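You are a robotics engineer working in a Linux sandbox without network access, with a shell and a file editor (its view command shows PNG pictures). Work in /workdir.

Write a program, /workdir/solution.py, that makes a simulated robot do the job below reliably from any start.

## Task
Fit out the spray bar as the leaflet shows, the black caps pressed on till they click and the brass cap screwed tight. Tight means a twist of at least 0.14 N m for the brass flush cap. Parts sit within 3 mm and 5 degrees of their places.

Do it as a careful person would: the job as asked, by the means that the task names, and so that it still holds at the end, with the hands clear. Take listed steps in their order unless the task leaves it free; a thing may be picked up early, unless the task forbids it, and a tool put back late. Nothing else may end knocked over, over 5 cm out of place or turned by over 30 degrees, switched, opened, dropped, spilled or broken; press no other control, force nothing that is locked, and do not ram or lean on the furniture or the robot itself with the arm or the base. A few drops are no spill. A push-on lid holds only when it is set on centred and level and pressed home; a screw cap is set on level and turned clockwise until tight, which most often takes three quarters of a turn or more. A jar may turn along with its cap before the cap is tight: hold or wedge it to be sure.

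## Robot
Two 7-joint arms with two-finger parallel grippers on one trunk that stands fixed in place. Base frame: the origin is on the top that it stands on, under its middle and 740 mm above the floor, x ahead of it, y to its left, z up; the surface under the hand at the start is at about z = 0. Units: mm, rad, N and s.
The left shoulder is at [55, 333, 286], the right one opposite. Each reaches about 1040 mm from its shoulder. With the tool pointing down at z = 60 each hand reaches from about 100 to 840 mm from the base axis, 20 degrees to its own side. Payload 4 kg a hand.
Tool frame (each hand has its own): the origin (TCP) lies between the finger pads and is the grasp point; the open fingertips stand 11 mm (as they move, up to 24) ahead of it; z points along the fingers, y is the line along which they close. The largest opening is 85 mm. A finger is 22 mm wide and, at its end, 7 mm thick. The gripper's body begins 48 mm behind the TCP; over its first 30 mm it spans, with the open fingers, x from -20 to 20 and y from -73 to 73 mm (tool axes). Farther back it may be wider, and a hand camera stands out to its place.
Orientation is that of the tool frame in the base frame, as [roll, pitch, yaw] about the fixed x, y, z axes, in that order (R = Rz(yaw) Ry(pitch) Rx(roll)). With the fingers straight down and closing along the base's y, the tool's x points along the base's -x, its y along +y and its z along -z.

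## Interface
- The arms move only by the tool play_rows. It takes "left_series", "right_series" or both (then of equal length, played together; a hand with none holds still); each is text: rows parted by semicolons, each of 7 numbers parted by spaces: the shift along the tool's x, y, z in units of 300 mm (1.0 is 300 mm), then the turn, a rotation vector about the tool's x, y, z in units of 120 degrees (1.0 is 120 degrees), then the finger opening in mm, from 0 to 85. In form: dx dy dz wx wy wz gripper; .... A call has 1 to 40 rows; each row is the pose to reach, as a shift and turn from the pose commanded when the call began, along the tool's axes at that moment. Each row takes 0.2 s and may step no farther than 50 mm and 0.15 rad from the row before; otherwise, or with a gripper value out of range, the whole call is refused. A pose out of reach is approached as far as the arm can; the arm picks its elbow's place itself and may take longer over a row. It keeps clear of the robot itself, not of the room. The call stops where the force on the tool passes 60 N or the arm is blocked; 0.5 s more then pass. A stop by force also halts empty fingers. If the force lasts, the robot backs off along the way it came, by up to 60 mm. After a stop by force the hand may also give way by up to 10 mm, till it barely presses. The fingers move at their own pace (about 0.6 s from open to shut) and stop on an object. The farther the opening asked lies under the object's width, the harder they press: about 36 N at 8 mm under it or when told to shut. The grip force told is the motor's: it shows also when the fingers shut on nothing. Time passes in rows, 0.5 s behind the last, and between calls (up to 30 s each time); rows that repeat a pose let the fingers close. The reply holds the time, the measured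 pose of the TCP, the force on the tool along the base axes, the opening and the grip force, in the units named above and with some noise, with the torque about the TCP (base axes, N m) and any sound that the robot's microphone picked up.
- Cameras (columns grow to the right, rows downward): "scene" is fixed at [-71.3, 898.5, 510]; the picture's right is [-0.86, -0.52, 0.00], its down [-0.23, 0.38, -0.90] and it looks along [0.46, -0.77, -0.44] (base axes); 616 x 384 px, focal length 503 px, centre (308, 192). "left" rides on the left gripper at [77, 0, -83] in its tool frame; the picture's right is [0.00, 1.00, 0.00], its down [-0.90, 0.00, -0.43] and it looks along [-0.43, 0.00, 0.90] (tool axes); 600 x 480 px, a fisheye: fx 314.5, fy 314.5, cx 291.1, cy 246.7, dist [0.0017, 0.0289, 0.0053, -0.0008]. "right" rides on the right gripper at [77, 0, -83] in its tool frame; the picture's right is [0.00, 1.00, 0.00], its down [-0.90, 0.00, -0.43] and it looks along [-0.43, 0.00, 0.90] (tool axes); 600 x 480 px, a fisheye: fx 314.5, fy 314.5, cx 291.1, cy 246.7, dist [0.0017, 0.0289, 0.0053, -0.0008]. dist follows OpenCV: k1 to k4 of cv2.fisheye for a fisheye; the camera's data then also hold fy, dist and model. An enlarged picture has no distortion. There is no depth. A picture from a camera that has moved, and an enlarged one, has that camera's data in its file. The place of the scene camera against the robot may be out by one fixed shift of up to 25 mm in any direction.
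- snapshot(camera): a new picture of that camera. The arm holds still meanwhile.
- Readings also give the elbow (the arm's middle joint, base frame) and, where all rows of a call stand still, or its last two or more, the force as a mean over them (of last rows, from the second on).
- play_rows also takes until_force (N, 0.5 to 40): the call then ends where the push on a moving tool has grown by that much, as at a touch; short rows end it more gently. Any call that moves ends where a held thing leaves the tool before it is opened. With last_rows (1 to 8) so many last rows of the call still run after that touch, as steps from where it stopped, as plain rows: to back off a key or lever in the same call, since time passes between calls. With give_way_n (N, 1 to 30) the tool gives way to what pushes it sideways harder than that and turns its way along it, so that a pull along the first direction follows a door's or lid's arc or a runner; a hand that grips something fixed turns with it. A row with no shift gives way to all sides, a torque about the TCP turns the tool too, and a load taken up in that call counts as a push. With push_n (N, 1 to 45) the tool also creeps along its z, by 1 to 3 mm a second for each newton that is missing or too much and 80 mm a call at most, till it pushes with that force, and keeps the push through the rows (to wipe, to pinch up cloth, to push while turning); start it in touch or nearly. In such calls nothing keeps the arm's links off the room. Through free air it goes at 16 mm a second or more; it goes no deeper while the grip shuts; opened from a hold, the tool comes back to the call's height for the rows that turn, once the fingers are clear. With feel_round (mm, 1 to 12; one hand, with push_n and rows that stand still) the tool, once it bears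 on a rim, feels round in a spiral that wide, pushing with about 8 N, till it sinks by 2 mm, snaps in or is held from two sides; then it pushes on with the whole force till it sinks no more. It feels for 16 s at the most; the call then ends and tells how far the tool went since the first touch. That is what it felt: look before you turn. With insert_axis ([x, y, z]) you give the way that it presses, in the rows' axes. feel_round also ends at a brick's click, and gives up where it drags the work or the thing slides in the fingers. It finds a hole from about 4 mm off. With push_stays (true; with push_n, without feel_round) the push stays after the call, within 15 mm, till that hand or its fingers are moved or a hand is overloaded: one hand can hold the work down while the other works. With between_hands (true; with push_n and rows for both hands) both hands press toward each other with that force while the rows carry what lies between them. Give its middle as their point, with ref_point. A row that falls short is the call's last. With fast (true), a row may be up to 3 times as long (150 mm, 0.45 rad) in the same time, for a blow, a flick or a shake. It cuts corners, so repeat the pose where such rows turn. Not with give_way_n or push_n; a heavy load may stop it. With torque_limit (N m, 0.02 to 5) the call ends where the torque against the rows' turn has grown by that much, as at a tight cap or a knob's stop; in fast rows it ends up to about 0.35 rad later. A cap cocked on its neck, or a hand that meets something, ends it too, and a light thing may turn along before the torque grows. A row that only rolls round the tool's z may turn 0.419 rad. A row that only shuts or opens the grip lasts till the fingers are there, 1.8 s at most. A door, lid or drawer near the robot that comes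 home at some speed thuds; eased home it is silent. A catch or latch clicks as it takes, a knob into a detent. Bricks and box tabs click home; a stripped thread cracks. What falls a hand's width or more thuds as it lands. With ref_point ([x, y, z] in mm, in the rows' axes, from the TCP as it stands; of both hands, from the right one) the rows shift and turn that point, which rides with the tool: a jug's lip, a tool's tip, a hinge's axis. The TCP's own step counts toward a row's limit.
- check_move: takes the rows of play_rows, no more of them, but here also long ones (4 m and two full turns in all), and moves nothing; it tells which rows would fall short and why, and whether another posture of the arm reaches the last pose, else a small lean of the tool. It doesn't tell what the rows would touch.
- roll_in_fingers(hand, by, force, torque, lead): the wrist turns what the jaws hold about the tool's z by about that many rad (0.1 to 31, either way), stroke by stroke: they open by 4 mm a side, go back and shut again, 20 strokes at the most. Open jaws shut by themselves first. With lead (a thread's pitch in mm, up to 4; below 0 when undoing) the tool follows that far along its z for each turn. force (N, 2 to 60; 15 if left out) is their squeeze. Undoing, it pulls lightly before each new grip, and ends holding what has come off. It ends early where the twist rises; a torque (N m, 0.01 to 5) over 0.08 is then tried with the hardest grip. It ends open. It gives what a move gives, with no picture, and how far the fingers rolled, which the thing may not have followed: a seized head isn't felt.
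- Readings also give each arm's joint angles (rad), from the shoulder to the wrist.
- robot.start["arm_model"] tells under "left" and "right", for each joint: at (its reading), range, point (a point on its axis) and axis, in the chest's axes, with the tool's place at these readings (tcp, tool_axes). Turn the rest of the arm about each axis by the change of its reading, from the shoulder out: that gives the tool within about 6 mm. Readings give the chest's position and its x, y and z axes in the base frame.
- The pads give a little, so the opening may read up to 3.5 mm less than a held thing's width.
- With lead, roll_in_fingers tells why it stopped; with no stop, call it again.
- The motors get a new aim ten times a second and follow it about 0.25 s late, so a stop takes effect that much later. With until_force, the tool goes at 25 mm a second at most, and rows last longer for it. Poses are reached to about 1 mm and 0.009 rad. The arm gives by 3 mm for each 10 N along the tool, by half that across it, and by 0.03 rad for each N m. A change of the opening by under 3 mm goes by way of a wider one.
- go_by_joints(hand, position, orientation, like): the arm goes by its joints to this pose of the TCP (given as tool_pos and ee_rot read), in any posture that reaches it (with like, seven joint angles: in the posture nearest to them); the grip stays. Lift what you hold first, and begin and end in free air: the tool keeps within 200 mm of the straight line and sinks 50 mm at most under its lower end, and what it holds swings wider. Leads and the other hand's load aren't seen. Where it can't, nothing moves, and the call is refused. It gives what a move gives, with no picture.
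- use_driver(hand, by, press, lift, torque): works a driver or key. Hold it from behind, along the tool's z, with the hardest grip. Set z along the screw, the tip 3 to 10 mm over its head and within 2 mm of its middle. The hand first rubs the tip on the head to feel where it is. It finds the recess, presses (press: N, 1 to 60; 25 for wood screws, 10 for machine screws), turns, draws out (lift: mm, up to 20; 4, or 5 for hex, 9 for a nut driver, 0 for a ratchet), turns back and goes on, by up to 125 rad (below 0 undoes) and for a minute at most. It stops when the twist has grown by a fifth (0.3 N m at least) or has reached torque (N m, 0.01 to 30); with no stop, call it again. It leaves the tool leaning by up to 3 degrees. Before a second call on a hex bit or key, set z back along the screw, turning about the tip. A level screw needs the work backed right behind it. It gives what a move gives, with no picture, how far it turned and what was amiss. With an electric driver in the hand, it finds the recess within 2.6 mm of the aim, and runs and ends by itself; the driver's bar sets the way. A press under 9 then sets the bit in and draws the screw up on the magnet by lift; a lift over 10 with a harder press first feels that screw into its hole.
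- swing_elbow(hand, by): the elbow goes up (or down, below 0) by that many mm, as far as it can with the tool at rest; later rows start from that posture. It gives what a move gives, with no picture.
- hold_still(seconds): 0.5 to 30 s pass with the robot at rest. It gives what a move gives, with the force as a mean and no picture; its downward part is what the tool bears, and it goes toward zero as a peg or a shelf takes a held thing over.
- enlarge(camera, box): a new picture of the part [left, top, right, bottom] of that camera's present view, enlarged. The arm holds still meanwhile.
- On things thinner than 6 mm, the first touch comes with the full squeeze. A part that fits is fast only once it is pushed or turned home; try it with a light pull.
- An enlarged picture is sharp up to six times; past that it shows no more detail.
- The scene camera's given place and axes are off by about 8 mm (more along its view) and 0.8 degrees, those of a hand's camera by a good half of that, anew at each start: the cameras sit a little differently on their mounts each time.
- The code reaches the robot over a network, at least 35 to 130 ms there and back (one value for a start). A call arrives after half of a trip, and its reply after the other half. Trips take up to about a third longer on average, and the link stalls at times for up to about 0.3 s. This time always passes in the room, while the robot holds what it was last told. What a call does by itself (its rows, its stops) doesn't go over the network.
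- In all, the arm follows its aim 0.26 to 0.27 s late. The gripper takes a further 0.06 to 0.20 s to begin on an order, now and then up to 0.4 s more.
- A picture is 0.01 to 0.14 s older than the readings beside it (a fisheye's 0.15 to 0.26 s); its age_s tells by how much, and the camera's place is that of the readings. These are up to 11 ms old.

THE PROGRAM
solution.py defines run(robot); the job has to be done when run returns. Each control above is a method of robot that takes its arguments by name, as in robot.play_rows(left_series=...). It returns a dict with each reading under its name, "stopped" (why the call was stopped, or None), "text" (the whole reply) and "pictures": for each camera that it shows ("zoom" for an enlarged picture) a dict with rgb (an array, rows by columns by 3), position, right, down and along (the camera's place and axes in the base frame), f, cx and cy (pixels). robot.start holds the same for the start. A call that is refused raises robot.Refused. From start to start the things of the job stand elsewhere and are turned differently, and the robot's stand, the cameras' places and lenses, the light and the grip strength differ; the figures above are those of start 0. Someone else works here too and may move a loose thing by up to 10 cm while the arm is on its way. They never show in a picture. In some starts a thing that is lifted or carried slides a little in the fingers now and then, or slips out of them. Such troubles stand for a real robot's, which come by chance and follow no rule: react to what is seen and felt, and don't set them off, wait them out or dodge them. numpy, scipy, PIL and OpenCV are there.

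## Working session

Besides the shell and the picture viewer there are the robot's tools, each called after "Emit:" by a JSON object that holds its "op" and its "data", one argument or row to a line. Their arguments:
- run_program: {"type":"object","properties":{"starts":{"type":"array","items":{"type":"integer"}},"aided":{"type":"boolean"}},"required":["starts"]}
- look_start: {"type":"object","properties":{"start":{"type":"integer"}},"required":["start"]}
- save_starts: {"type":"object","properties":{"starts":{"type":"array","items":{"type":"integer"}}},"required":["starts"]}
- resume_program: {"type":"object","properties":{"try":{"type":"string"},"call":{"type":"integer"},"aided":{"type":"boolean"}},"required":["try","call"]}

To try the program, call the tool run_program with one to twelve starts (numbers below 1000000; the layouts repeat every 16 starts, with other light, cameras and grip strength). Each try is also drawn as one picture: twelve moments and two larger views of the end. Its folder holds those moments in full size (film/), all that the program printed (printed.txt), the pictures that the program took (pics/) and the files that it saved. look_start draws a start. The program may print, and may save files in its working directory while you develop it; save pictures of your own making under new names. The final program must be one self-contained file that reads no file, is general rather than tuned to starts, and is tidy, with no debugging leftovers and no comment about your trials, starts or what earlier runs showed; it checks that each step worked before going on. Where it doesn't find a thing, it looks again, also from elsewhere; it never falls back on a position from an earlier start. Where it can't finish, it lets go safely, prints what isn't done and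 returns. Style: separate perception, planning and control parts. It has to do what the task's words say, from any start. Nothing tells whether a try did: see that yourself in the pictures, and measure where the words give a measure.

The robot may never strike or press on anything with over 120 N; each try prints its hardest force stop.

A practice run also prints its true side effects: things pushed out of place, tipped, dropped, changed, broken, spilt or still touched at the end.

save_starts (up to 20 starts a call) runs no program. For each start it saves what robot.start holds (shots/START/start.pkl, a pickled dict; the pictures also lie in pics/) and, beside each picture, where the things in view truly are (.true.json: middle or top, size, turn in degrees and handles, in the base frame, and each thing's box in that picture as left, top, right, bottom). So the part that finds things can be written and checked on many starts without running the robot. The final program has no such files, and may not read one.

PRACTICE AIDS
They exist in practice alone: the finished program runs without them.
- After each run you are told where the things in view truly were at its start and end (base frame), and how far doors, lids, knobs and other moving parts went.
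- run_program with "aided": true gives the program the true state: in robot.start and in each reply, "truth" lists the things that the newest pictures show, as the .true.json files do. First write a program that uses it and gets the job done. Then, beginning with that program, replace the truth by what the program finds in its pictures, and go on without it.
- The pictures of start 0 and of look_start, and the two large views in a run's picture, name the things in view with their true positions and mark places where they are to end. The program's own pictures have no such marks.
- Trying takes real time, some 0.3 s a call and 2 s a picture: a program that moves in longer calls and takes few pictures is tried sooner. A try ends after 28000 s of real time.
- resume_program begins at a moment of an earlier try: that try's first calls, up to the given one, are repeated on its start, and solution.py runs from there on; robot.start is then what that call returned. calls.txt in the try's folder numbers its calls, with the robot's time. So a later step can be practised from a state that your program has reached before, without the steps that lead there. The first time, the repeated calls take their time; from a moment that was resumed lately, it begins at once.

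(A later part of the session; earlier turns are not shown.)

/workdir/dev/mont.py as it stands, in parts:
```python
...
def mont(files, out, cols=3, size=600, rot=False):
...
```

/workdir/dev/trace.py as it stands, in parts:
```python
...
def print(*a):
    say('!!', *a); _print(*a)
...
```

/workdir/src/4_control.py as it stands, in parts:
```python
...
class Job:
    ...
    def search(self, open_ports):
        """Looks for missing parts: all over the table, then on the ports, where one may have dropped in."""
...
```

Emit:
{"op": "run_program", "data": {
  "starts": [4000,4001,4002,4003,4004,4005,4007,4008,4009,4013,4014,4015]
}}

```text
start 4000: the program ran to its end; ended at 681 s after 534 calls; force stops 0; side effects: none; picture: runs/037_start4000/film.png
truly, at the start (base frame, mm): nozzle strainer middle [532.0, 480.0, 15.0], turned -9.0 degrees; red nozzle tip middle [490.0, -219.0, 13.0], turned 134.0 degrees; nozzle strainer middle [389.0, 186.0, 15.0], turned 126.0 degrees; blue nozzle tip middle [222.0, -199.0, 13.0], turned -164.0 degrees; nozzle strainer middle [472.0, 270.0, 15.0], turned 165.0 degrees; yellow nozzle tip middle [181.0, 162.0, 13.0], turned 44.0 degrees; nozzle strainer middle [524.0, 427.0, 15.0], turned -73.0 degrees; blue nozzle tip middle [493.0, -62.0, 13.0], turned -25.0 degrees; nozzle strainer middle [192.0, 446.0, 15.0], turned -54.0 degrees; red nozzle tip middle [399.0, 14.0, 13.0], turned 171.0 degrees; quick cap middle [455.0, 141.0, 13.0], turned -102.0 degrees; quick cap middle [366.0, 130.0, 13.0], turned -6.0 degrees; quick cap middle [263.0, 141.0, 13.0], turned -171.0 degrees; quick cap middle [435.0, 78.0, 13.0], turned -97.0 degrees; quick cap middle [232.0, 55.0, 13.0], turned -85.0 degrees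; brass flush cap middle [252.0, -157.0, 11.0], turned 177.0 degrees
truly, at the end (base frame, mm): red nozzle tip middle [316.0, 245.0, 79.0], turned -106.0 degrees; blue nozzle tip middle [315.0, 199.0, 79.0], turned 66.0 degrees; yellow nozzle tip middle [315.0, 153.0, 79.0], turned 16.0 degrees; blue nozzle tip middle [315.0, 107.0, 79.0], turned 36.0 degrees; red nozzle tip middle [315.0, 61.0, 79.0], turned 170.0 degrees; quick cap middle [315.0, 245.0, 67.0], turned -103.0 degrees; quick cap middle [315.0, 107.0, 67.0], turned 83.0 degrees; quick cap middle [315.0, 199.0, 67.0], turned -76.0 degrees; quick cap middle [315.0, 153.0, 67.0], turned -97.0 degrees; quick cap middle [315.0, 61.0, 67.0], turned -132.0 degrees; brass flush cap middle [315.0, 15.0, 65.0], turned -178.0 degrees; strainer holder middle [435.0, 430.0, 12.0], turned -90.0 degrees
The spray bar is fitted out; the brass cap took a twist of 0.22 N m.

start 4001: the program ran to its end; ended at 683 s after 528 calls; force stops 0; side effects: none; picture: runs/037_start4001/film.png
truly, at the start (base frame, mm): nozzle strainer middle [134.0, 269.0, 15.0], turned -98.0 degrees; red nozzle tip middle [313.0, -265.0, 13.0], turned 115.0 degrees; nozzle strainer middle [176.0, 272.0, 15.0], turned 36.0 degrees; blue nozzle tip middle [435.0, -68.0, 13.0], turned -116.0 degrees; nozzle strainer middle [345.0, 346.0, 15.0], turned -131.0 degrees; yellow nozzle tip middle [196.0, 96.0, 13.0], turned -77.0 degrees; nozzle strainer middle [368.0, 236.0, 9.0], turned 96.0 degrees; blue nozzle tip middle [323.0, -97.0, 13.0], turned -17.0 degrees; nozzle strainer middle [364.0, 115.0, 15.0], turned 177.0 degrees; red nozzle tip middle [351.0, -40.0, 13.0], turned -9.0 degrees; quick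 cap middle [574.0, 509.0, 13.0], turned -170.0 degrees; quick cap middle [126.0, 29.0, 13.0], turned -105.0 degrees; quick cap middle [304.0, 511.0, 13.0], turned -24.0 degrees; quick cap middle [371.0, 44.0, 13.0], turned 105.0 degrees; quick cap middle [522.0, -290.0, 13.0], turned 126.0 degrees; brass flush cap middle [121.0, -223.0, 11.0], turned -2.0 degrees
truly, at the end (base frame, mm): red nozzle tip middle [265.0, 195.0, 79.0], turned -50.0 degrees; blue nozzle tip middle [264.0, 57.0, 79.0], turned -102.0 degrees; yellow nozzle tip middle [265.0, 103.0, 79.0], turned -41.0 degrees; blue nozzle tip middle [265.0, 149.0, 79.0], turned -75.0 degrees; red nozzle tip middle [265.0, 11.0, 79.0], turned -11.0 degrees; quick cap middle [265.0, 195.0, 67.0], turned -169.0 degrees; quick cap middle [265.0, 11.0, 67.0], turned -30.0 degrees; quick cap middle [265.0, 149.0, 67.0], turned -24.0 degrees; quick cap middle [265.0, 57.0, 67.0], turned -165.0 degrees; quick cap middle [265.0, 103.0, 67.0], turned 126.0 degrees; brass flush cap middle [265.0, -35.0, 65.0], turned 22.0 degrees; strainer holder middle [405.0, 312.0, 12.0], turned -87.0 degrees; nozzle holder middle [385.0, -220.0, 8.0], turned -90.0 degrees
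Trying again: the blue tip is not under the hand
The spray bar is fitted out; the brass cap took a twist of 0.40 N m.

start 4002: the program ran to its end; ended at 730 s after 549 calls; force stops 0; side effects: none; picture: runs/037_start4002/film.png
truly, at the start (base frame, mm): nozzle strainer middle [628.0, 319.0, 15.0], turned -137.0 degrees; red nozzle tip middle [531.0, -347.0, 13.0], turned 3.0 degrees; nozzle strainer middle [425.0, -53.0, 15.0], turned 102.0 degrees; blue nozzle tip middle [274.0, -433.0, 13.0], turned 65.0 degrees; nozzle strainer middle [101.0, 220.0, 15.0], turned -108.0 degrees; yellow nozzle tip middle [136.0, -151.0, 13.0], turned 157.0 degrees; nozzle strainer middle [265.0, 213.0, 15.0], turned 123.0 degrees; blue nozzle tip middle [407.0, -134.0, 13.0], turned -137.0 degrees; nozzle strainer middle [282.0, 30.0, 15.0], turned 55.0 degrees; red nozzle tip middle [541.0, -244.0, 13.0], turned 146.0 degrees; quick cap middle [122.0, 111.0, 13.0], turned -24.0 degrees; quick cap middle [326.0, 444.0, 13.0], turned -170.0 degrees; quick cap middle [180.0, 262.0, 13.0], turned -165.0 degrees; quick cap middle [224.0, -57.0, 13.0], turned 38.0 degrees; quick cap middle [321.0, -206.0, 13.0], turned 109.0 degrees; brass flush cap middle [299.0, -344.0, 11.0], turned -140.0 degrees
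truly, at the end (base frame, mm): red nozzle tip middle [315.0, 96.0, 79.0], turned 5.0 degrees; blue nozzle tip middle [315.0, 50.0, 79.0], turned 53.0 degrees; yellow nozzle tip middle [315.0, 4.0, 79.0], turned 159.0 degrees; blue nozzle tip middle [315.0, -42.0, 79.0], turned -154.0 degrees; red nozzle tip middle [315.0, -89.0, 79.0], turned 166.0 degrees; quick cap middle [315.0, 49.0, 67.0], turned -67.0 degrees; quick cap middle [315.0, 95.0, 67.0], turned -169.0 degrees; quick cap middle [315.0, 3.0, 67.0], turned 172.0 degrees; quick cap middle [315.0, -43.0, 67.0], turned -32.0 degrees; quick cap middle [315.0, -89.0, 67.0], turned 106.0 degrees; brass flush cap middle [315.0, -135.0, 65.0], turned -96.0 degrees; nozzle holder middle [435.0, -320.0, 8.0], turned -90.0 degrees; strainer holder middle [435.0, 280.0, 12.0], turned -90.0 degrees
The spray bar is fitted out; the brass cap took a twist of 0.23 N m.

start 4003: the program ran to its end; ended at 730 s after 562 calls; force stops 0; side effects: none; picture: runs/037_start4003/film.png
truly, at the start (base frame, mm): nozzle strainer middle [558.0, 437.0, 15.0], turned 157.0 degrees; red nozzle tip middle [324.0, -166.0, 13.0], turned -112.0 degrees; nozzle strainer middle [330.0, 447.0, 15.0], turned -102.0 degrees; blue nozzle tip middle [246.0, -41.0, 13.0], turned -119.0 degrees; nozzle strainer middle [383.0, 213.0, 15.0], turned 155.0 degrees; yellow nozzle tip middle [343.0, -10.0, 13.0], turned -152.0 degrees; nozzle strainer middle [453.0, 199.0, 15.0], turned 28.0 degrees; blue nozzle tip middle [506.0, -90.0, 13.0], turned -92.0 degrees; nozzle strainer middle [413.0, 284.0, 15.0], turned 147.0 degrees; red nozzle tip middle [289.0, -58.0, 13.0], turned -7.0 degrees; quick cap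 middle [418.0, 104.0, 13.0], turned 112.0 degrees; quick cap middle [192.0, 336.0, 13.0], turned 36.0 degrees; quick cap middle [280.0, 375.0, 13.0], turned 17.0 degrees; quick cap middle [266.0, 199.0, 13.0], turned 119.0 degrees; quick cap middle [118.0, -73.0, 13.0], turned -57.0 degrees; brass flush cap middle [332.0, -300.0, 11.0], turned -162.0 degrees
truly, at the end (base frame, mm): red nozzle tip middle [316.0, 295.0, 79.0], turned -90.0 degrees; yellow nozzle tip middle [315.0, 204.0, 79.0], turned -149.0 degrees; blue nozzle tip middle [315.0, 250.0, 79.0], turned -91.0 degrees; nozzle strainer middle [315.0, 249.0, 59.0], turned 131.0 degrees; red nozzle tip middle [315.0, 111.0, 79.0], turned -8.0 degrees; quick cap middle [315.0, 111.0, 67.0], turned 112.0 degrees; quick cap middle [315.0, 295.0, 67.0], turned 105.0 degrees; quick cap middle [315.0, 249.0, 67.0], turned -43.0 degrees; quick cap middle [315.0, 157.0, 67.0], turned 28.0 degrees; quick cap middle [315.0, 203.0, 67.0], turned -163.0 degrees; brass flush cap middle [315.0, 65.0, 65.0], turned -177.0 degrees; strainer holder middle [435.0, 480.0, 12.0], turned -90.0 degrees
Trying again: the red tip is not under the hand
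The spray bar is fitted out; the brass cap took a twist of 0.25 N m.

start 4004: the program ran to its end; ended at 663 s after 530 calls; force stops 0; side effects: none; picture: runs/037_start4004/film.png
truly, at the start (base frame, mm): nozzle strainer middle [309.0, 405.0, 15.0], turned -131.0 degrees; red nozzle tip middle [263.0, -217.0, 13.0], turned 54.0 degrees; nozzle strainer middle [136.0, 264.0, 15.0], turned 5.0 degrees; blue nozzle tip middle [524.0, -310.0, 13.0], turned 50.0 degrees; nozzle strainer middle [355.0, 6.0, 15.0], turned 78.0 degrees; yellow nozzle tip middle [415.0, 143.0, 13.0], turned -162.0 degrees; nozzle strainer middle [152.0, 180.0, 15.0], turned -15.0 degrees; blue nozzle tip middle [218.0, -240.0, 13.0], turned 32.0 degrees; nozzle strainer middle [312.0, 323.0, 15.0], turned 104.0 degrees; red nozzle tip middle [427.0, 27.0, 13.0], turned -23.0 degrees; quick cap middle [281.0, 238.0, 13.0], turned -12.0 degrees; quick cap middle [383.0, 549.0, 13.0], turned 154.0 degrees; quick cap middle [364.0, 126.0, 13.0], turned -109.0 degrees; quick cap middle [146.0, 27.0, 13.0], turned 2.0 degrees; quick cap middle [318.0, -361.0, 13.0], turned 86.0 degrees; brass flush cap middle [281.0, -288.0, 11.0], turned -17.0 degrees
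truly, at the end (base frame, mm): red nozzle tip middle [265.0, 144.0, 79.0], turned -101.0 degrees; blue nozzle tip middle [265.0, 99.0, 79.0], turned 51.0 degrees; yellow nozzle tip middle [265.0, 53.0, 79.0], turned -147.0 degrees; blue nozzle tip middle [265.0, 7.0, 79.0], turned 122.0 degrees; red nozzle tip middle [265.0, -39.0, 79.0], turned 52.0 degrees; quick cap middle [265.0, 99.0, 67.0], turned 47.0 degrees; quick cap middle [265.0, 53.0, 67.0], turned 154.0 degrees; quick cap middle [265.0, 145.0, 67.0], turned -108.0 degrees; quick cap middle [265.0, 7.0, 67.0], turned 47.0 degrees; quick cap middle [265.0, -39.0, 67.0], turned 132.0 degrees; brass flush cap middle [265.0, -85.0, 65.0], turned 43.0 degrees; strainer holder middle [385.0, 330.0, 12.0], turned -90.0 degrees; nozzle holder middle [385.0, -270.0, 8.0], turned -90.0 degrees
Trying again: the red tip is not under the hand
The spray bar is fitted out; the brass cap took a twist of 0.25 N m.

start 4005: the program ran to its end; ended at 662 s after 532 calls; force stops 0; side effects: none; picture: runs/037_start4005/film.png
truly, at the start (base frame, mm): nozzle strainer middle [264.0, 434.0, 15.0], turned -156.0 degrees; red nozzle tip middle [402.0, 106.0, 13.0], turned -118.0 degrees; nozzle strainer middle [197.0, 102.0, 15.0], turned 26.0 degrees; blue nozzle tip middle [115.0, -65.0, 13.0], turned -154.0 degrees; nozzle strainer middle [323.0, 390.0, 15.0], turned -68.0 degrees; yellow nozzle tip middle [556.0, -273.0, 13.0], turned 139.0 degrees; nozzle strainer middle [445.0, 537.0, 15.0], turned -21.0 degrees; blue nozzle tip middle [280.0, -343.0, 13.0], turned -160.0 degrees; nozzle strainer middle [527.0, 326.0, 15.0], turned 124.0 degrees; red nozzle tip middle [531.0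, -228.0, 13.0], turned 76.0 degrees; quick cap middle [388.0, 53.0, 13.0], turned -46.0 degrees; quick cap middle [219.0, 38.0, 13.0], turned -134.0 degrees; quick cap middle [233.0, 187.0, 13.0], turned -82.0 degrees; quick cap middle [223.0, -302.0, 13.0], turned -155.0 degrees; quick cap middle [405.0, -10.0, 13.0], turned -59.0 degrees; brass flush cap middle [492.0, -446.0, 11.0], turned -6.0 degrees
truly, at the end (base frame, mm): red nozzle tip middle [315.0, 145.0, 79.0], turned -116.0 degrees; blue nozzle tip middle [315.0, 7.0, 79.0], turned 166.0 degrees; nozzle strainer middle [315.0, 145.0, 59.0], turned -68.0 degrees; yellow nozzle tip middle [315.0, 54.0, 79.0], turned 80.0 degrees; blue nozzle tip middle [315.0, 99.0, 79.0], turned 127.0 degrees; red nozzle tip middle [315.0, -39.0, 79.0], turned 105.0 degrees; quick cap middle [315.0, 53.0, 67.0], turned -110.0 degrees; quick cap middle [315.0, 7.0, 67.0], turned -154.0 degrees; quick cap middle [315.0, 145.0, 67.0], turned -97.0 degrees; quick cap middle [315.0, 99.0, 67.0], turned 105.0 degrees; quick cap middle [315.0, -39.0, 67.0], turned -105.0 degrees; brass flush cap middle [315.0, -85.0, 65.0], turned -5.0 degrees; strainer holder middle [435.0, 330.0, 12.0], turned -90.0 degrees; nozzle holder middle [435.0, -270.0, 8.0], turned -90.0 degrees
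Trying again: the strainer is not under the hand
The spray bar is fitted out; the brass cap took a twist of 0.27 N m.

start 4007: the program ran to its end; ended at 779 s after 584 calls; force stops 0; side effects: none; picture: runs/037_start4007/film.png
truly, at the start (base frame, mm): nozzle strainer middle [451.0, 618.0, 15.0], turned 18.0 degrees; red nozzle tip middle [317.0, -396.0, 13.0], turned -179.0 degrees; nozzle strainer middle [259.0, 421.0, 15.0], turned 150.0 degrees; blue nozzle tip middle [251.0, -309.0, 13.0], turned -111.0 degrees; nozzle strainer middle [188.0, 258.0, 15.0], turned 6.0 degrees; yellow nozzle tip middle [369.0, 90.0, 13.0], turned 158.0 degrees; nozzle strainer middle [95.0, 227.0, 15.0], turned -120.0 degrees; blue nozzle tip middle [131.0, 181.0, 13.0], turned -69.0 degrees; nozzle strainer middle [371.0, 357.0, 9.0], turned 47.0 degrees; red nozzle tip middle [53.0, -79.0, 13.0], turned 9.0 degrees; quick cap middle [362.0, 160.0, 13.0], turned 56.0 degrees; quick cap middle [301.0, 108.0, 13.0], turned 168.0 degrees; quick cap middle [315.0, 325.0, 13.0], turned -111.0 degrees; quick cap middle [192.0, 167.0, 13.0], turned -39.0 degrees; quick cap middle [280.0, -104.0, 13.0], turned -146.0 degrees; brass flush cap middle [570.0, -153.0, 11.0], turned 152.0 degrees
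truly, at the end (base frame, mm): red nozzle tip middle [265.0, 245.0, 79.0], turned -136.0 degrees; blue nozzle tip middle [265.0, 107.0, 79.0], turned 109.0 degrees; yellow nozzle tip middle [265.0, 153.0, 79.0], turned 158.0 degrees; blue nozzle tip middle [265.0, 199.0, 79.0], turned -106.0 degrees; nozzle strainer middle [265.0, 245.0, 59.0], turned -137.0 degrees; red nozzle tip middle [265.0, 61.0, 79.0], turned -21.0 degrees; quick cap middle [265.0, 199.0, 67.0], turned 56.0 degrees; quick cap middle [265.0, 61.0, 67.0], turned -102.0 degrees; quick cap middle [265.0, 245.0, 67.0], turned 99.0 degrees; quick cap middle [265.0, 153.0, 67.0], turned -113.0 degrees; quick cap middle [265.0, 107.0, 67.0], turned -145.0 degrees; brass flush cap middle [265.0, 15.0, 65.0], turned 107.0 degrees; strainer holder middle [411.0, 394.0, 12.0], turned -98.0 degrees
Trying again: the strainer slipped out of the fingers
The spray bar is fitted out; the brass cap took a twist of 0.27 N m.

start 4008: the program ran to its end; ended at 701 s after 517 calls; force stops 0; side effects: none; picture: runs/037_start4008/film.png
truly, at the start (base frame, mm): nozzle strainer middle [557.0, 468.0, 15.0], turned 102.0 degrees; red nozzle tip middle [378.0, -419.0, 13.0], turned 29.0 degrees; nozzle strainer middle [551.0, 371.0, 15.0], turned -172.0 degrees; blue nozzle tip middle [345.0, -370.0, 13.0], turned 4.0 degrees; nozzle strainer middle [146.0, 330.0, 15.0], turned -116.0 degrees; yellow nozzle tip middle [266.0, 94.0, 13.0], turned 152.0 degrees; nozzle strainer middle [425.0, -21.0, 15.0], turned -153.0 degrees; blue nozzle tip middle [273.0, -230.0, 13.0], turned 130.0 degrees; nozzle strainer middle [430.0, 73.0, 15.0], turned 79.0 degrees; red nozzle tip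 middle [603.0, -145.0, 13.0], turned -82.0 degrees; quick cap middle [192.0, 89.0, 13.0], turned -60.0 degrees; quick cap middle [127.0, 273.0, 13.0], turned -106.0 degrees; quick cap middle [238.0, 187.0, 13.0], turned 91.0 degrees; quick cap middle [357.0, -72.0, 13.0], turned 153.0 degrees; quick cap middle [169.0, -228.0, 13.0], turned -57.0 degrees; brass flush cap middle [184.0, 27.0, 11.0], turned 157.0 degrees
truly, at the end (base frame, mm): nozzle strainer middle [315.0, 149.0, 59.0], turned 112.0 degrees; red nozzle tip middle [315.0, 195.0, 79.0], turned 31.0 degrees; blue nozzle tip middle [315.0, 149.0, 79.0], turned 14.0 degrees; yellow nozzle tip middle [315.0, 103.0, 79.0], turned -118.0 degrees; blue nozzle tip middle [315.0, 57.0, 79.0], turned 155.0 degrees; red nozzle tip middle [315.0, 12.0, 79.0], turned -97.0 degrees; quick cap middle [315.0, 11.0, 67.0], turned -80.0 degrees; quick cap middle [315.0, 149.0, 67.0], turned -137.0 degrees; quick cap middle [315.0, 195.0, 67.0], turned 166.0 degrees; quick cap middle [315.0, 57.0, 67.0], turned 108.0 degrees; quick cap middle [315.0, 103.0, 67.0], turned -51.0 degrees; brass flush cap middle [315.0, -35.0, 65.0], turned 138.0 degrees; strainer holder middle [435.0, 380.0, 12.0], turned -90.0 degrees; nozzle holder middle [435.0, -220.0, 8.0], turned -90.0 degrees
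The spray bar is fitted out; the brass cap took a twist of 0.25 N m.

start 4009: the program ran to its end; ended at 639 s after 509 calls; force stops 0; side effects: none; picture: runs/037_start4009/film.png
truly, at the start (base frame, mm): nozzle strainer middle [319.0, 287.0, 15.0], turned -158.0 degrees; red nozzle tip middle [490.0, -134.0, 13.0], turned -153.0 degrees; nozzle strainer middle [521.0, 284.0, 15.0], turned -60.0 degrees; blue nozzle tip middle [456.0, 28.0, 13.0], turned -119.0 degrees; nozzle strainer middle [209.0, 181.0, 15.0], turned -8.0 degrees; yellow nozzle tip middle [101.0, -175.0, 13.0], turned -103.0 degrees; nozzle strainer middle [253.0, 36.0, 15.0], turned 45.0 degrees; blue nozzle tip middle [545.0, -241.0, 13.0], turned 124.0 degrees; nozzle strainer middle [397.0, 37.0, 15.0], turned 164.0 degrees; red nozzle tip middle [300.0, -400.0, 13.0], turned 126.0 degrees; quick cap middle [172.0, 320.0, 13.0], turned 144.0 degrees; quick cap middle [177.0, -25.0, 13.0], turned 141.0 degrees; quick cap middle [511.0, 487.0, 13.0], turned -54.0 degrees; quick cap middle [411.0, -22.0, 13.0], turned -61.0 degrees; quick cap middle [365.0, -209.0, 13.0], turned -145.0 degrees; brass flush cap middle [441.0, -93.0, 11.0], turned -4.0 degrees
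truly, at the end (base frame, mm): red nozzle tip middle [315.0, -40.0, 79.0], turned 148.0 degrees; blue nozzle tip middle [315.0, 7.0, 79.0], turned -120.0 degrees; yellow nozzle tip middle [315.0, 52.0, 79.0], turned -87.0 degrees; blue nozzle tip middle [315.0, 99.0, 79.0], turned 109.0 degrees; red nozzle tip middle [315.0, 145.0, 79.0], turned 121.0 degrees; quick cap middle [315.0, 145.0, 67.0], turned -129.0 degrees; quick cap middle [315.0, 7.0, 67.0], turned 140.0 degrees; quick cap middle [315.0, 99.0, 67.0], turned -39.0 degrees; quick cap middle [315.0, -39.0, 67.0], turned -60.0 degrees; quick cap middle [315.0, 53.0, 67.0], turned 169.0 degrees; brass flush cap middle [315.0, -85.0, 65.0], turned 41.0 degrees; strainer holder middle [435.0, 330.0, 12.0], turned -90.0 degrees; nozzle holder middle [435.0, -270.0, 8.0], turned -90.0 degrees
The spray bar is fitted out; the brass cap took a twist of 0.25 N m.

start 4013: the program ran to its end; ended at 604 s after 508 calls; force stops 0; side effects: none; picture: runs/037_start4013/film.png
truly, at the start (base frame, mm): nozzle strainer middle [179.0, 142.0, 15.0], turned -168.0 degrees; red nozzle tip middle [185.0, -87.0, 13.0], turned 160.0 degrees; nozzle strainer middle [371.0, 428.0, 15.0], turned -175.0 degrees; blue nozzle tip middle [349.0, -265.0, 13.0], turned -91.0 degrees; nozzle strainer middle [560.0, 177.0, 15.0], turned -76.0 degrees; yellow nozzle tip middle [415.0, -139.0, 13.0], turned -104.0 degrees; nozzle strainer middle [235.0, 30.0, 15.0], turned 180.0 degrees; blue nozzle tip middle [311.0, -425.0, 13.0], turned 26.0 degrees; nozzle strainer middle [346.0, 370.0, 15.0], turned 105.0 degrees; red nozzle tip middle [254.0, -214.0, 13.0], turned -131.0 degrees; quick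 cap middle [211.0, 382.0, 13.0], turned -76.0 degrees; quick cap middle [477.0, 56.0, 13.0], turned 22.0 degrees; quick cap middle [368.0, 203.0, 13.0], turned 71.0 degrees; quick cap middle [341.0, 135.0, 13.0], turned -110.0 degrees; quick cap middle [215.0, -16.0, 13.0], turned 12.0 degrees; brass flush cap middle [438.0, -50.0, 11.0], turned -48.0 degrees
truly, at the end (base frame, mm): red nozzle tip middle [315.0, -89.0, 79.0], turned 159.0 degrees; blue nozzle tip middle [315.0, -43.0, 79.0], turned -90.0 degrees; yellow nozzle tip middle [315.0, 2.0, 79.0], turned -103.0 degrees; blue nozzle tip middle [315.0, 49.0, 79.0], turned 26.0 degrees; red nozzle tip middle [315.0, 94.0, 79.0], turned -91.0 degrees; quick cap middle [315.0, -89.0, 67.0], turned -12.0 degrees; quick cap middle [315.0, 49.0, 67.0], turned 20.0 degrees; quick cap middle [315.0, -43.0, 67.0], turned 43.0 degrees; quick cap middle [315.0, 95.0, 67.0], turned -36.0 degrees; quick cap middle [315.0, 3.0, 67.0], turned 12.0 degrees; brass flush cap middle [315.0, -135.0, 65.0], turned -48.0 degrees; nozzle holder middle [435.0, -320.0, 8.0], turned -90.0 degrees; strainer holder middle [435.0, 280.0, 12.0], turned -90.0 degrees
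The spray bar is fitted out; the brass cap took a twist of 0.26 N m.

start 4014: the program ran to its end; ended at 668 s after 501 calls; force stops 0; side effects: none; picture: runs/037_start4014/film.png
truly, at the start (base frame, mm): nozzle strainer middle [243.0, 223.0, 15.0], turned -94.0 degrees; red nozzle tip middle [216.0, -278.0, 13.0], turned 171.0 degrees; nozzle strainer middle [248.0, 105.0, 15.0], turned -43.0 degrees; blue nozzle tip middle [140.0, -305.0, 13.0], turned -153.0 degrees; nozzle strainer middle [133.0, 133.0, 15.0], turned 173.0 degrees; yellow nozzle tip middle [127.0, -450.0, 13.0], turned 34.0 degrees; nozzle strainer middle [268.0, 262.0, 15.0], turned -4.0 degrees; blue nozzle tip middle [187.0, -410.0, 13.0], turned 156.0 degrees; nozzle strainer middle [288.0, -58.0, 15.0], turned 29.0 degrees; red nozzle tip middle [257.0, -249.0, 13.0], turned 174.0 degrees; quick cap middle [151.0, -52.0, 13.0], turned -5.0 degrees; quick cap middle [508.0, 352.0, 13.0], turned 175.0 degrees; quick cap middle [348.0, 27.0, 13.0], turned -128.0 degrees; quick cap middle [130.0, -170.0, 13.0], turned -48.0 degrees; quick cap middle [479.0, -297.0, 13.0], turned 61.0 degrees; brass flush cap middle [201.0, -232.0, 11.0], turned -88.0 degrees
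truly, at the end (base frame, mm): red nozzle tip middle [215.0, -90.0, 79.0], turned -132.0 degrees; quick cap middle [215.0, -43.0, 67.0], turned 102.0 degrees; quick cap middle [215.0, 95.0, 67.0], turned -165.0 degrees; quick cap middle [215.0, 49.0, 67.0], turned -130.0 degrees; quick cap middle [215.0, -89.0, 67.0], turned -46.0 degrees; quick cap middle [215.0, 3.0, 67.0], turned 13.0 degrees; brass flush cap middle [215.0, -135.0, 65.0], turned -46.0 degrees; nozzle holder middle [335.0, -320.0, 8.0], turned -90.0 degrees; strainer holder middle [335.0, 280.0, 12.0], turned -90.0 degrees
The spray bar is fitted out; the brass cap took a twist of 0.25 N m.

start 4015: the program ran to its end; ended at 653 s after 510 calls; force stops 0; side effects: none; picture: runs/037_start4015/film.png
truly, at the start (base frame, mm): nozzle strainer middle [274.0, 388.0, 15.0], turned -88.0 degrees; red nozzle tip middle [284.0, -173.0, 13.0], turned -62.0 degrees; nozzle strainer middle [289.0, 334.0, 15.0], turned -84.0 degrees; blue nozzle tip middle [371.0, 191.0, 13.0], turned -155.0 degrees; nozzle strainer middle [200.0, 276.0, 15.0], turned -127.0 degrees; yellow nozzle tip middle [301.0, -98.0, 13.0], turned 47.0 degrees; nozzle strainer middle [383.0, 307.0, 15.0], turned 178.0 degrees; blue nozzle tip middle [257.0, 171.0, 13.0], turned -40.0 degrees; nozzle strainer middle [431.0, 196.0, 15.0], turned 38.0 degrees; red nozzle tip middle [367.0, -81.0, 13.0], turned 157.0 degrees; quick cap middle [538.0, 567.0, 13.0], turned 101.0 degrees; quick cap middle [414.0, 141.0, 13.0], turned -102.0 degrees; quick cap middle [460.0, 291.0, 13.0], turned 153.0 degrees; quick cap middle [240.0, 79.0, 13.0], turned -126.0 degrees; quick cap middle [226.0, -73.0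, 13.0], turned -3.0 degrees; brass flush cap middle [566.0, -141.0, 11.0], turned -52.0 degrees
truly, at the end (base frame, mm): red nozzle tip middle [315.0, 295.0, 79.0], turned -62.0 degrees; blue nozzle tip middle [315.0, 250.0, 79.0], turned -78.0 degrees; yellow nozzle tip middle [314.0, 203.0, 79.0], turned 87.0 degrees; blue nozzle tip middle [315.0, 157.0, 79.0], turned 35.0 degrees; red nozzle tip middle [315.0, 111.0, 79.0], turned 157.0 degrees; quick cap middle [315.0, 295.0, 67.0], turned 101.0 degrees; quick cap middle [315.0, 203.0, 67.0], turned -103.0 degrees; quick cap middle [315.0, 249.0, 67.0], turned 153.0 degrees; quick cap middle [315.0, 111.0, 67.0], turned -67.0 degrees; quick cap middle [315.0, 157.0, 67.0], turned -3.0 degrees; brass flush cap middle [315.0, 65.0, 65.0], turned -97.0 degrees; strainer holder middle [435.0, 480.0, 12.0], turned -90.0 degrees
Trying again: the strainer is not under the hand
The spray bar is fitted out; the brass cap took a twist of 0.25 N m.
```

```bash
cd /workdir; md5sum solution.py; cp solution.py /tmp/solution_037.py; rm -rf /tmp/src_037; cp -r src /tmp/src_037; ls runs/037_start4014 runs/037_start4014/film; ls runs/037_start4014/pics | tail -8; ls runs/037_start4003/pics | tail -8; cat dev/mont.py | head -20
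```

```text
c63cd3dc76266561b5b89b9dceb994d7  solution.py
runs/037_start4014:
calls.txt
film
film.png
pics
printed.txt
solution.py

runs/037_start4014/film:
00_0s.png
01_24s.png
02_63s.png
03_92s.png
04_131s.png
05_164s.png
06_227s.png
07_284s.png
08_395s.png
09_488s.png
10_634s.png
11_668s.png
451_zoom.json
451_zoom.png
455_zoom.json
455_zoom.png
462_zoom.json
462_zoom.png
545_zoom.json
545_zoom.png
494_zoom.json
494_zoom.png
498_zoom.json
498_zoom.png
504_zoom.json
504_zoom.png
606_zoom.json
606_zoom.png
import sys, numpy as np, cv2
def mont(files, out, cols=3, size=600, rot=False):
    ims=[]
    for f in files:
        im=cv2.imread(f) if isinstance(f,str) else f
        if rot: im=im[::-1,::-1].copy()
        s=size/max(im.shape[:2]); im=cv2.resize(im,None,fx=s,fy=s,interpolation=cv2.INTER_CUBIC if s>1 else cv2.INTER_AREA)
        if isinstance(f,str): cv2.putText(im,f.split('/')[-1][:-4],(4,16),0,0.5,(0,255,255),1)
        ims.append(im)
    H=max(i.shape[0] for i in ims); W=max(i.shape[1] for i in ims)
    rows=(len(ims)+cols-1)//cols
    o=np.zeros((rows*H,cols*W,3),np.uint8)
    for k,i in enumerate(ims): o[k//cols*H:k//cols*H+i.shape[0],k%cols*W:k%cols*W+i.shape[1]]=i
    cv2.imwrite(out,o)
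if __name__=='__main__':
    a=sys.argv[1:]; mont(a[4:],a[0],int(a[1]),int(a[2]),a[3]=='r')
```

View /workdir/runs/037_start4014/film.png

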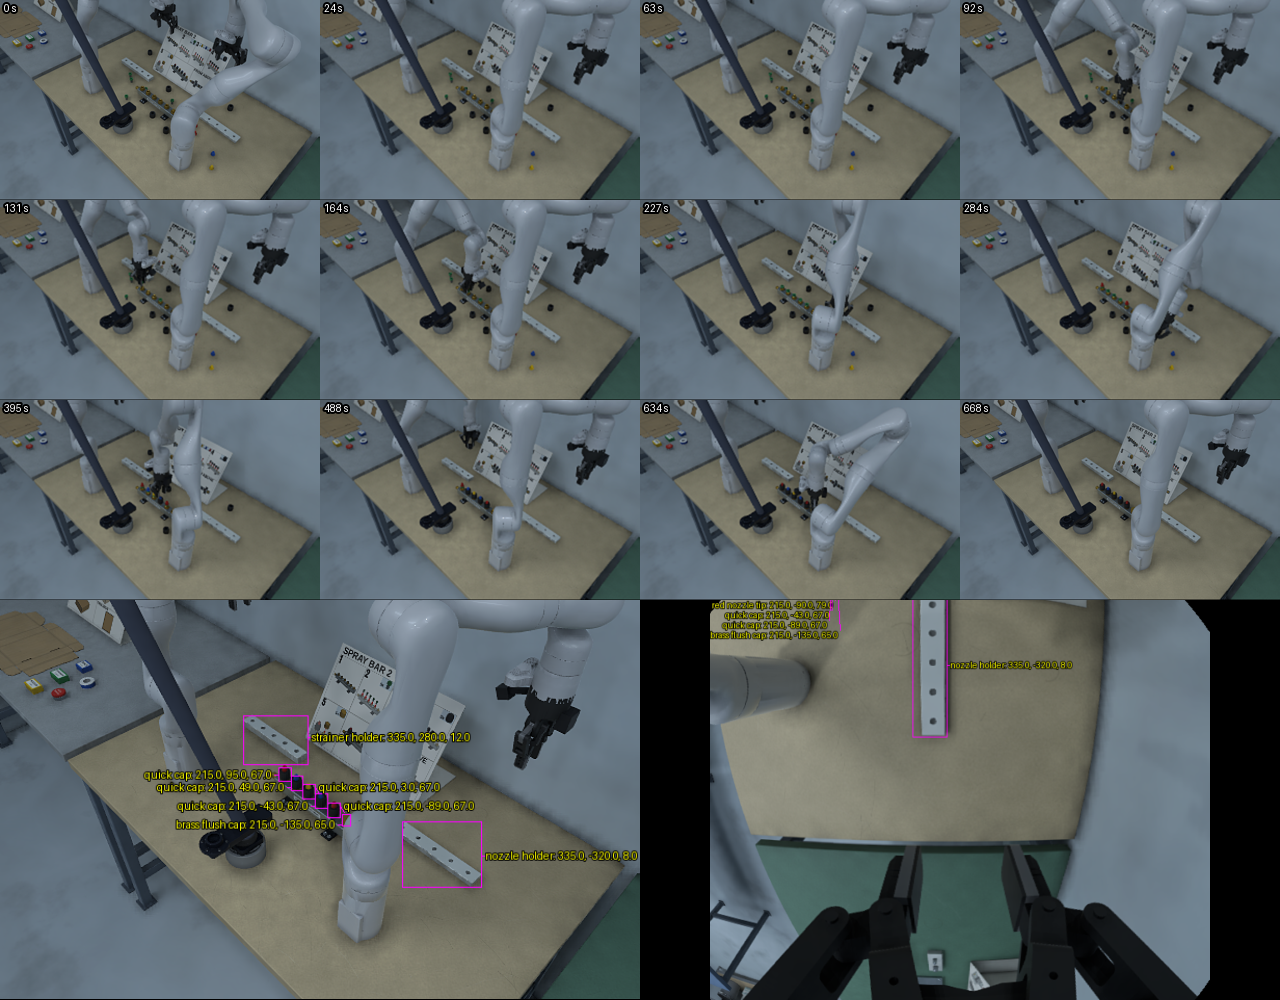

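```bash
cd /workdir; cat > dev/ends.py <<'EOF'
import sys,glob,re
sys.path.insert(0,'/workdir/dev')
from mont import mont
files=[]
for r in sys.argv[2:]:
    z=sorted(glob.glob(f'/workdir/runs/{r}/pics/*_zoom.png'),key=lambda f:int(re.search(r'/(\d+)_zoom',f).group(1)))
    print(r,[f.split('/')[-1] for f in z[-9:]])
    files+= [z[-8],z[-7],z[-1]]
mont(files,sys.argv[1],3,380)
EOF
python3 dev/ends.py view/ends037.png 037_start4014 037_start4003
```

```text
037_start4014 ['432_zoom.png', '435_zoom.png', '438_zoom.png', '445_zoom.png', '448_zoom.png', '451_zoom.png', '455_zoom.png', '462_zoom.png', '545_zoom.png']
037_start4003 ['475_zoom.png', '478_zoom.png', '481_zoom.png', '488_zoom.png', '491_zoom.png', '494_zoom.png', '498_zoom.png', '504_zoom.png', '606_zoom.png']
```

View /workdir/view/ends037.png

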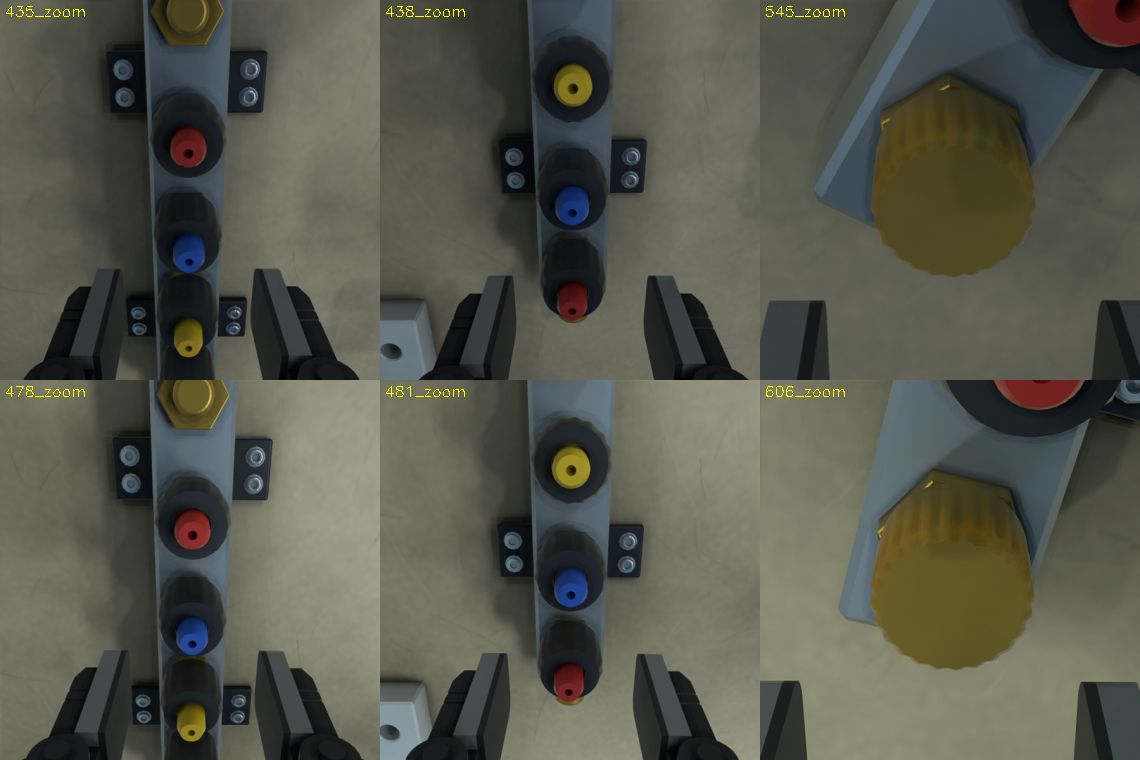

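Emit:
{"op": "run_program", "data": {
  "starts": [4006,4010,4011,4012]
}}

```text
start 4006: the program ran to its end; ended at 638 s after 514 calls; force stops 0; side effects: none; picture: runs/038_start4006/film.png
truly, at the start (base frame, mm): nozzle strainer middle [242.0, 246.0, 15.0], turned -35.0 degrees; red nozzle tip middle [493.0, -119.0, 9.0], turned 129.0 degrees; nozzle strainer middle [354.0, 111.0, 21.0], turned -51.0 degrees; blue nozzle tip middle [301.0, -302.0, 13.0], turned -57.0 degrees; nozzle strainer middle [234.0, 373.0, 15.0], turned 154.0 degrees; yellow nozzle tip middle [340.0, -144.0, 13.0], turned 54.0 degrees; nozzle strainer middle [144.0, 30.0, 15.0], turned -68.0 degrees; blue nozzle tip middle [404.0, -15.0, 13.0], turned -34.0 degrees; nozzle strainer middle [236.0, 101.0, 15.0], turned -61.0 degrees; red nozzle tip middle [108.0, -97.0, 13.0], turned 54.0 degrees; quick cap middle [500.0, 474.0, 13.0], turned -54.0 degrees; quick cap middle [116.0, 195.0, 13.0], turned 134.0 degrees; quick cap middle [431.0, 138.0, 13.0], turned 76.0 degrees; quick cap middle [264.0, -176.0, 13.0], turned 60.0 degrees; quick cap middle [276.0, 10.0, 13.0], turned 36.0 degrees; brass flush cap middle [421.0, 79.0, 11.0], turned -124.0 degrees
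truly, at the end (base frame, mm): red nozzle tip middle [315.0, 145.0, 79.0], turned -70.0 degrees; blue nozzle tip middle [315.0, 99.0, 79.0], turned -28.0 degrees; yellow nozzle tip middle [314.0, 53.0, 79.0], turned 57.0 degrees; blue nozzle tip middle [315.0, 7.0, 79.0], turned -35.0 degrees; red nozzle tip middle [316.0, -39.0, 79.0], turned 64.0 degrees; quick cap middle [315.0, 53.0, 67.0], turned -53.0 degrees; quick cap middle [315.0, 99.0, 67.0], turned 149.0 degrees; quick cap middle [315.0, 145.0, 67.0], turned 75.0 degrees; quick cap middle [315.0, -39.0, 67.0], turned 60.0 degrees; quick cap middle [315.0, 7.0, 67.0], turned -53.0 degrees; brass flush cap middle [315.0, -85.0, 65.0], turned -120.0 degrees; strainer holder middle [435.0, 330.0, 12.0], turned -90.0 degrees; nozzle holder middle [474.0, -242.0, 8.0], turned -71.0 degrees
The spray bar is fitted out; the brass cap took a twist of 0.25 N m.

start 4010: the program ran to its end; ended at 803 s after 586 calls; force stops 0; side effects: none; picture: runs/038_start4010/film.png
truly, at the start (base frame, mm): nozzle strainer middle [162.0, 282.0, 15.0], turned 124.0 degrees; red nozzle tip middle [217.0, -153.0, 13.0], turned -109.0 degrees; nozzle strainer middle [375.0, 108.0, 15.0], turned -99.0 degrees; blue nozzle tip middle [383.0, 46.0, 13.0], turned 152.0 degrees; nozzle strainer middle [95.0, 513.0, 15.0], turned -77.0 degrees; yellow nozzle tip middle [204.0, -110.0, 13.0], turned 149.0 degrees; nozzle strainer middle [354.0, 540.0, 8.0], turned -72.0 degrees; blue nozzle tip middle [383.0, -271.0, 13.0], turned 157.0 degrees; nozzle strainer middle [314.0, 285.0, 15.0], turned 128.0 degrees; red nozzle tip middle [308.0, 12.0, 13.0], turned -31.0 degrees; quick cap middle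 [342.0, 234.0, 13.0], turned -146.0 degrees; quick cap middle [226.0, 397.0, 13.0], turned 116.0 degrees; quick cap middle [484.0, 531.0, 13.0], turned 88.0 degrees; quick cap middle [311.0, 173.0, 13.0], turned -10.0 degrees; quick cap middle [178.0, 89.0, 13.0], turned 169.0 degrees; brass flush cap middle [132.0, -132.0, 11.0], turned -44.0 degrees
truly, at the end (base frame, mm): blue nozzle tip middle [215.0, 107.0, 79.0], turned -161.0 degrees; yellow nozzle tip middle [215.0, 154.0, 79.0], turned 149.0 degrees; red nozzle tip middle [215.0, 61.0, 79.0], turned -79.0 degrees; quick cap middle [215.0, 153.0, 67.0], turned -147.0 degrees; quick cap middle [215.0, 199.0, 67.0], turned 24.0 degrees; quick cap middle [215.0, 245.0, 67.0], turned 117.0 degrees; quick cap middle [215.0, 107.0, 67.0], turned -13.0 degrees; quick cap middle [215.0, 61.0, 67.0], turned 78.0 degrees; brass flush cap middle [215.0, 15.0, 65.0], turned -28.0 degrees; strainer holder middle [317.0, 459.0, 12.0], turned -84.0 degrees
Trying again: the red tip is not under the hand
Trying again: the red tip could not be located
Trying again: a red tip is no longer where it was
The spray bar is fitted out; the brass cap took a twist of 0.22 N m.

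start 4011: the program ran to its end; ended at 677 s after 540 calls; force stops 0; side effects: none; picture: runs/038_start4011/film.png
truly, at the start (base frame, mm): nozzle strainer middle [298.0, 340.0, 15.0], turned 4.0 degrees; red nozzle tip middle [301.0, -301.0, 9.0], turned -126.0 degrees; nozzle strainer middle [318.0, 147.0, 15.0], turned 128.0 degrees; blue nozzle tip middle [240.0, -445.0, 13.0], turned -95.0 degrees; nozzle strainer middle [472.0, 446.0, 15.0], turned 36.0 degrees; yellow nozzle tip middle [500.0, -172.0, 13.0], turned -107.0 degrees; nozzle strainer middle [375.0, 166.0, 15.0], turned -149.0 degrees; blue nozzle tip middle [295.0, 42.0, 13.0], turned 133.0 degrees; nozzle strainer middle [390.0, 89.0, 15.0], turned 176.0 degrees; red nozzle tip middle [236.0, -216.0, 13.0], turned -4.0 degrees; quick cap middle [366.0, -9.0, 13.0], turned -170.0 degrees; quick cap middle [317.0, 285.0, 13.0], turned -13.0 degrees; quick cap middle [338.0, 540.0, 13.0], turned -98.0 degrees; quick cap middle [496.0, -285.0, 13.0], turned -85.0 degrees; quick cap middle [235.0, -160.0, 13.0], turned -30.0 degrees; brass flush cap middle [241.0, -326.0, 11.0], turned -150.0 degrees
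truly, at the end (base frame, mm): red nozzle tip middle [265.0, 145.0, 79.0], turned -9.0 degrees; blue nozzle tip middle [265.0, 99.0, 79.0], turned -155.0 degrees; yellow nozzle tip middle [265.0, 53.0, 79.0], turned -106.0 degrees; blue nozzle tip middle [265.0, 7.0, 79.0], turned -136.0 degrees; red nozzle tip middle [265.0, -39.0, 79.0], turned 46.0 degrees; quick cap middle [265.0, 7.0, 67.0], turned -79.0 degrees; quick cap middle [265.0, 145.0, 67.0], turned -58.0 degrees; quick cap middle [265.0, 99.0, 67.0], turned -98.0 degrees; quick cap middle [265.0, 53.0, 67.0], turned -84.0 degrees; quick cap middle [265.0, -39.0, 67.0], turned -45.0 degrees; brass flush cap middle [265.0, -85.0, 65.0], turned -85.0 degrees; strainer holder middle [385.0, 330.0, 12.0], turned -90.0 degrees; nozzle holder middle [354.0, -251.0, 8.0], turned -83.0 degrees; leaflet middle [537.0, 153.0, 133.0], turned -91.0 degrees
The spray bar is fitted out; the brass cap took a twist of 0.27 N m.

start 4012: the program ran to its end; ended at 700 s after 571 calls; force stops 0; side effects: none; picture: runs/038_start4012/film.png
truly, at the start (base frame, mm): nozzle strainer middle [84.0, -67.0, 15.0], turned -97.0 degrees; red nozzle tip middle [519.0, -354.0, 13.0], turned -165.0 degrees; nozzle strainer middle [197.0, -145.0, 15.0], turned 49.0 degrees; blue nozzle tip middle [274.0, -388.0, 13.0], turned -146.0 degrees; nozzle strainer middle [270.0, -241.0, 15.0], turned 112.0 degrees; yellow nozzle tip middle [422.0, -149.0, 13.0], turned -118.0 degrees; nozzle strainer middle [358.0, -216.0, 15.0], turned -77.0 degrees; blue nozzle tip middle [595.0, -523.0, 13.0], turned -59.0 degrees; nozzle strainer middle [190.0, -36.0, 15.0], turned 109.0 degrees; red nozzle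 tip middle [718.0, -248.0, 13.0], turned -121.0 degrees; quick cap middle [329.0, -7.0, 13.0], turned -114.0 degrees; quick cap middle [-28.0, -158.0, 13.0], turned 107.0 degrees; quick cap middle [452.0, -208.0, 13.0], turned -151.0 degrees; quick cap middle [401.0, -493.0, 13.0], turned -55.0 degrees; quick cap middle [293.0, -323.0, 13.0], turned 3.0 degrees; brass flush cap middle [301.0, -424.0, 11.0], turned -70.0 degrees
truly, at the end (base frame, mm): red nozzle tip middle [356.0, -264.0, 79.0], turned -165.0 degrees; blue nozzle tip middle [324.0, -231.0, 79.0], turned -171.0 degrees; nozzle strainer middle [258.0, -167.0, 59.0], turned -158.0 degrees; yellow nozzle tip middle [292.0, -200.0, 79.0], turned -74.0 degrees; blue nozzle tip middle [258.0, -167.0, 79.0], turned -59.0 degrees; red nozzle tip middle [226.0, -135.0, 79.0], turned 179.0 degrees; quick cap middle [259.0, -167.0, 67.0], turned -24.0 degrees; quick cap middle [226.0, -134.0, 67.0], turned 11.0 degrees; quick cap middle [324.0, -232.0, 67.0], turned -150.0 degrees; quick cap middle [291.0, -199.0, 67.0], turned -57.0 degrees; quick cap middle [356.0, -264.0, 67.0], turned -42.0 degrees; brass flush cap middle [389.0, -297.0, 65.0], turned -25.0 degrees; leaflet middle [524.0, 5.0, 133.0], turned -44.0 degrees; strainer holder middle [180.0, 81.0, 12.0], turned -45.0 degrees
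Trying again: the strainer is not under the hand
Trying again: the right hand did not get there: out of reach
The spray bar is fitted out; the brass cap took a twist of 0.25 N m.
```

```bash
cd /workdir; python3 - <<'EOF'
import glob,re,sys,cv2,numpy as np
sys.path.insert(0,'/workdir/dev')
from mont import mont
r='/workdir/runs/038_start4010/pics/'
fs=sorted(glob.glob(r+'*.png'),key=lambda f:int(re.search(r'/(\d+)_',f[len(r)-1:]).group(1)))
print(len(fs),' '.join(f.split('/')[-1][:-4] for f in fs))
z=[f for f in fs if 'zoom' in f]
mont([z[-8],z[-7],z[-1]],'/workdir/view/ends4010.png',3,340)
EOF
```

```text
137 000_scene 000_left 000_right 010_left 013_left 017_left 022_right 026_right 029_right 033_zoom 038_zoom 042_zoom 045_zoom 048_zoom 055_zoom 060_zoom 064_zoom 067_zoom 071_zoom 076_left 077_zoom 085_zoom 089_zoom 094_zoom 101_zoom 104_right 105_zoom 109_zoom 112_zoom 117_zoom 124_zoom 130_left 131_zoom 134_zoom 138_zoom 142_zoom 148_zoom 152_left 153_zoom 157_zoom 160_zoom 165_zoom 173_zoom 176_left 177_zoom 180_zoom 184_zoom 188_zoom 196_zoom 199_zoom 202_zoom 206_left 207_zoom 210_zoom 214_left 217_left 218_zoom 222_zoom 225_zoom 228_zoom 233_left 236_left 237_zoom 241_zoom 245_zoom 249_zoom 255_zoom 258_left 259_zoom 263_zoom 266_zoom 270_zoom 276_zoom 280_left 283_left 286_left 287_zoom 293_zoom 298_zoom 301_zoom 304_zoom 308_zoom 312_zoom 319_zoom 323_right 324_zoom 327_zoom 331_zoom 335_zoom 342_zoom 347_right 348_zoom 351_zoom 354_zoom 358_zoom 366_zoom 369_zoom 372_zoom 375_right 376_zoom 379_zoom 383_zoom 388_zoom 396_zoom 401_left 402_zoom 405_zoom 410_zoom 414_zoom 422_zoom 425_left 426_zoom 429_zoom 433_zoom 437_zoom 445_zoom 449_left 450_zoom 453_zoom 457_zoom 461_zoom 468_zoom 471_left 472_zoom 475_zoom 478_zoom 483_zoom 491_zoom 494_zoom 497_zoom 502_right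 503_zoom 507_zoom 510_zoom 514_zoom 521_zoom 631_zoom
```

View /workdir/view/ends4010.png

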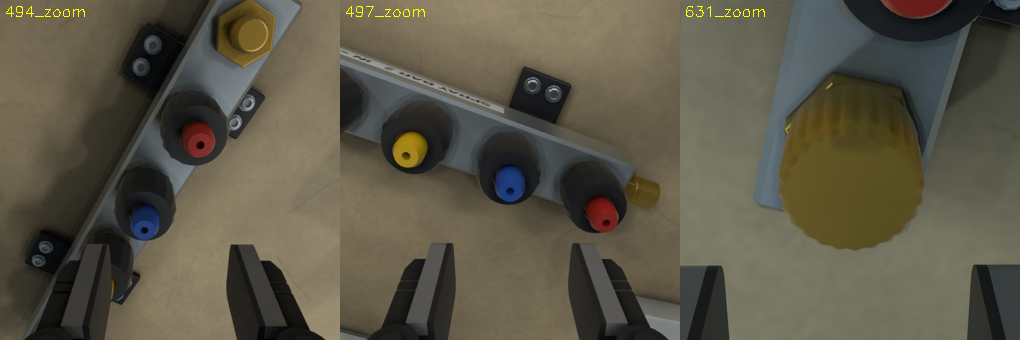

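```bash
cd /workdir; P=runs/038_start4010/pics; python3 dev/mont.py view/retry4010.png 4 300 n $P/207_zoom.png $P/210_zoom.png $P/217_left.png $P/218_zoom.png $P/222_zoom.png $P/225_zoom.png $P/228_zoom.png $P/233_left.png $P/280_left.png $P/283_left.png $P/286_left.png $P/287_zoom.png; md5sum solution.py runs/037_start4000/solution.py runs/038_start4010/solution.py
```

```text
c63cd3dc76266561b5b89b9dceb994d7  solution.py
c63cd3dc76266561b5b89b9dceb994d7  runs/037_start4000/solution.py
c63cd3dc76266561b5b89b9dceb994d7  runs/038_start4010/solution.py
```

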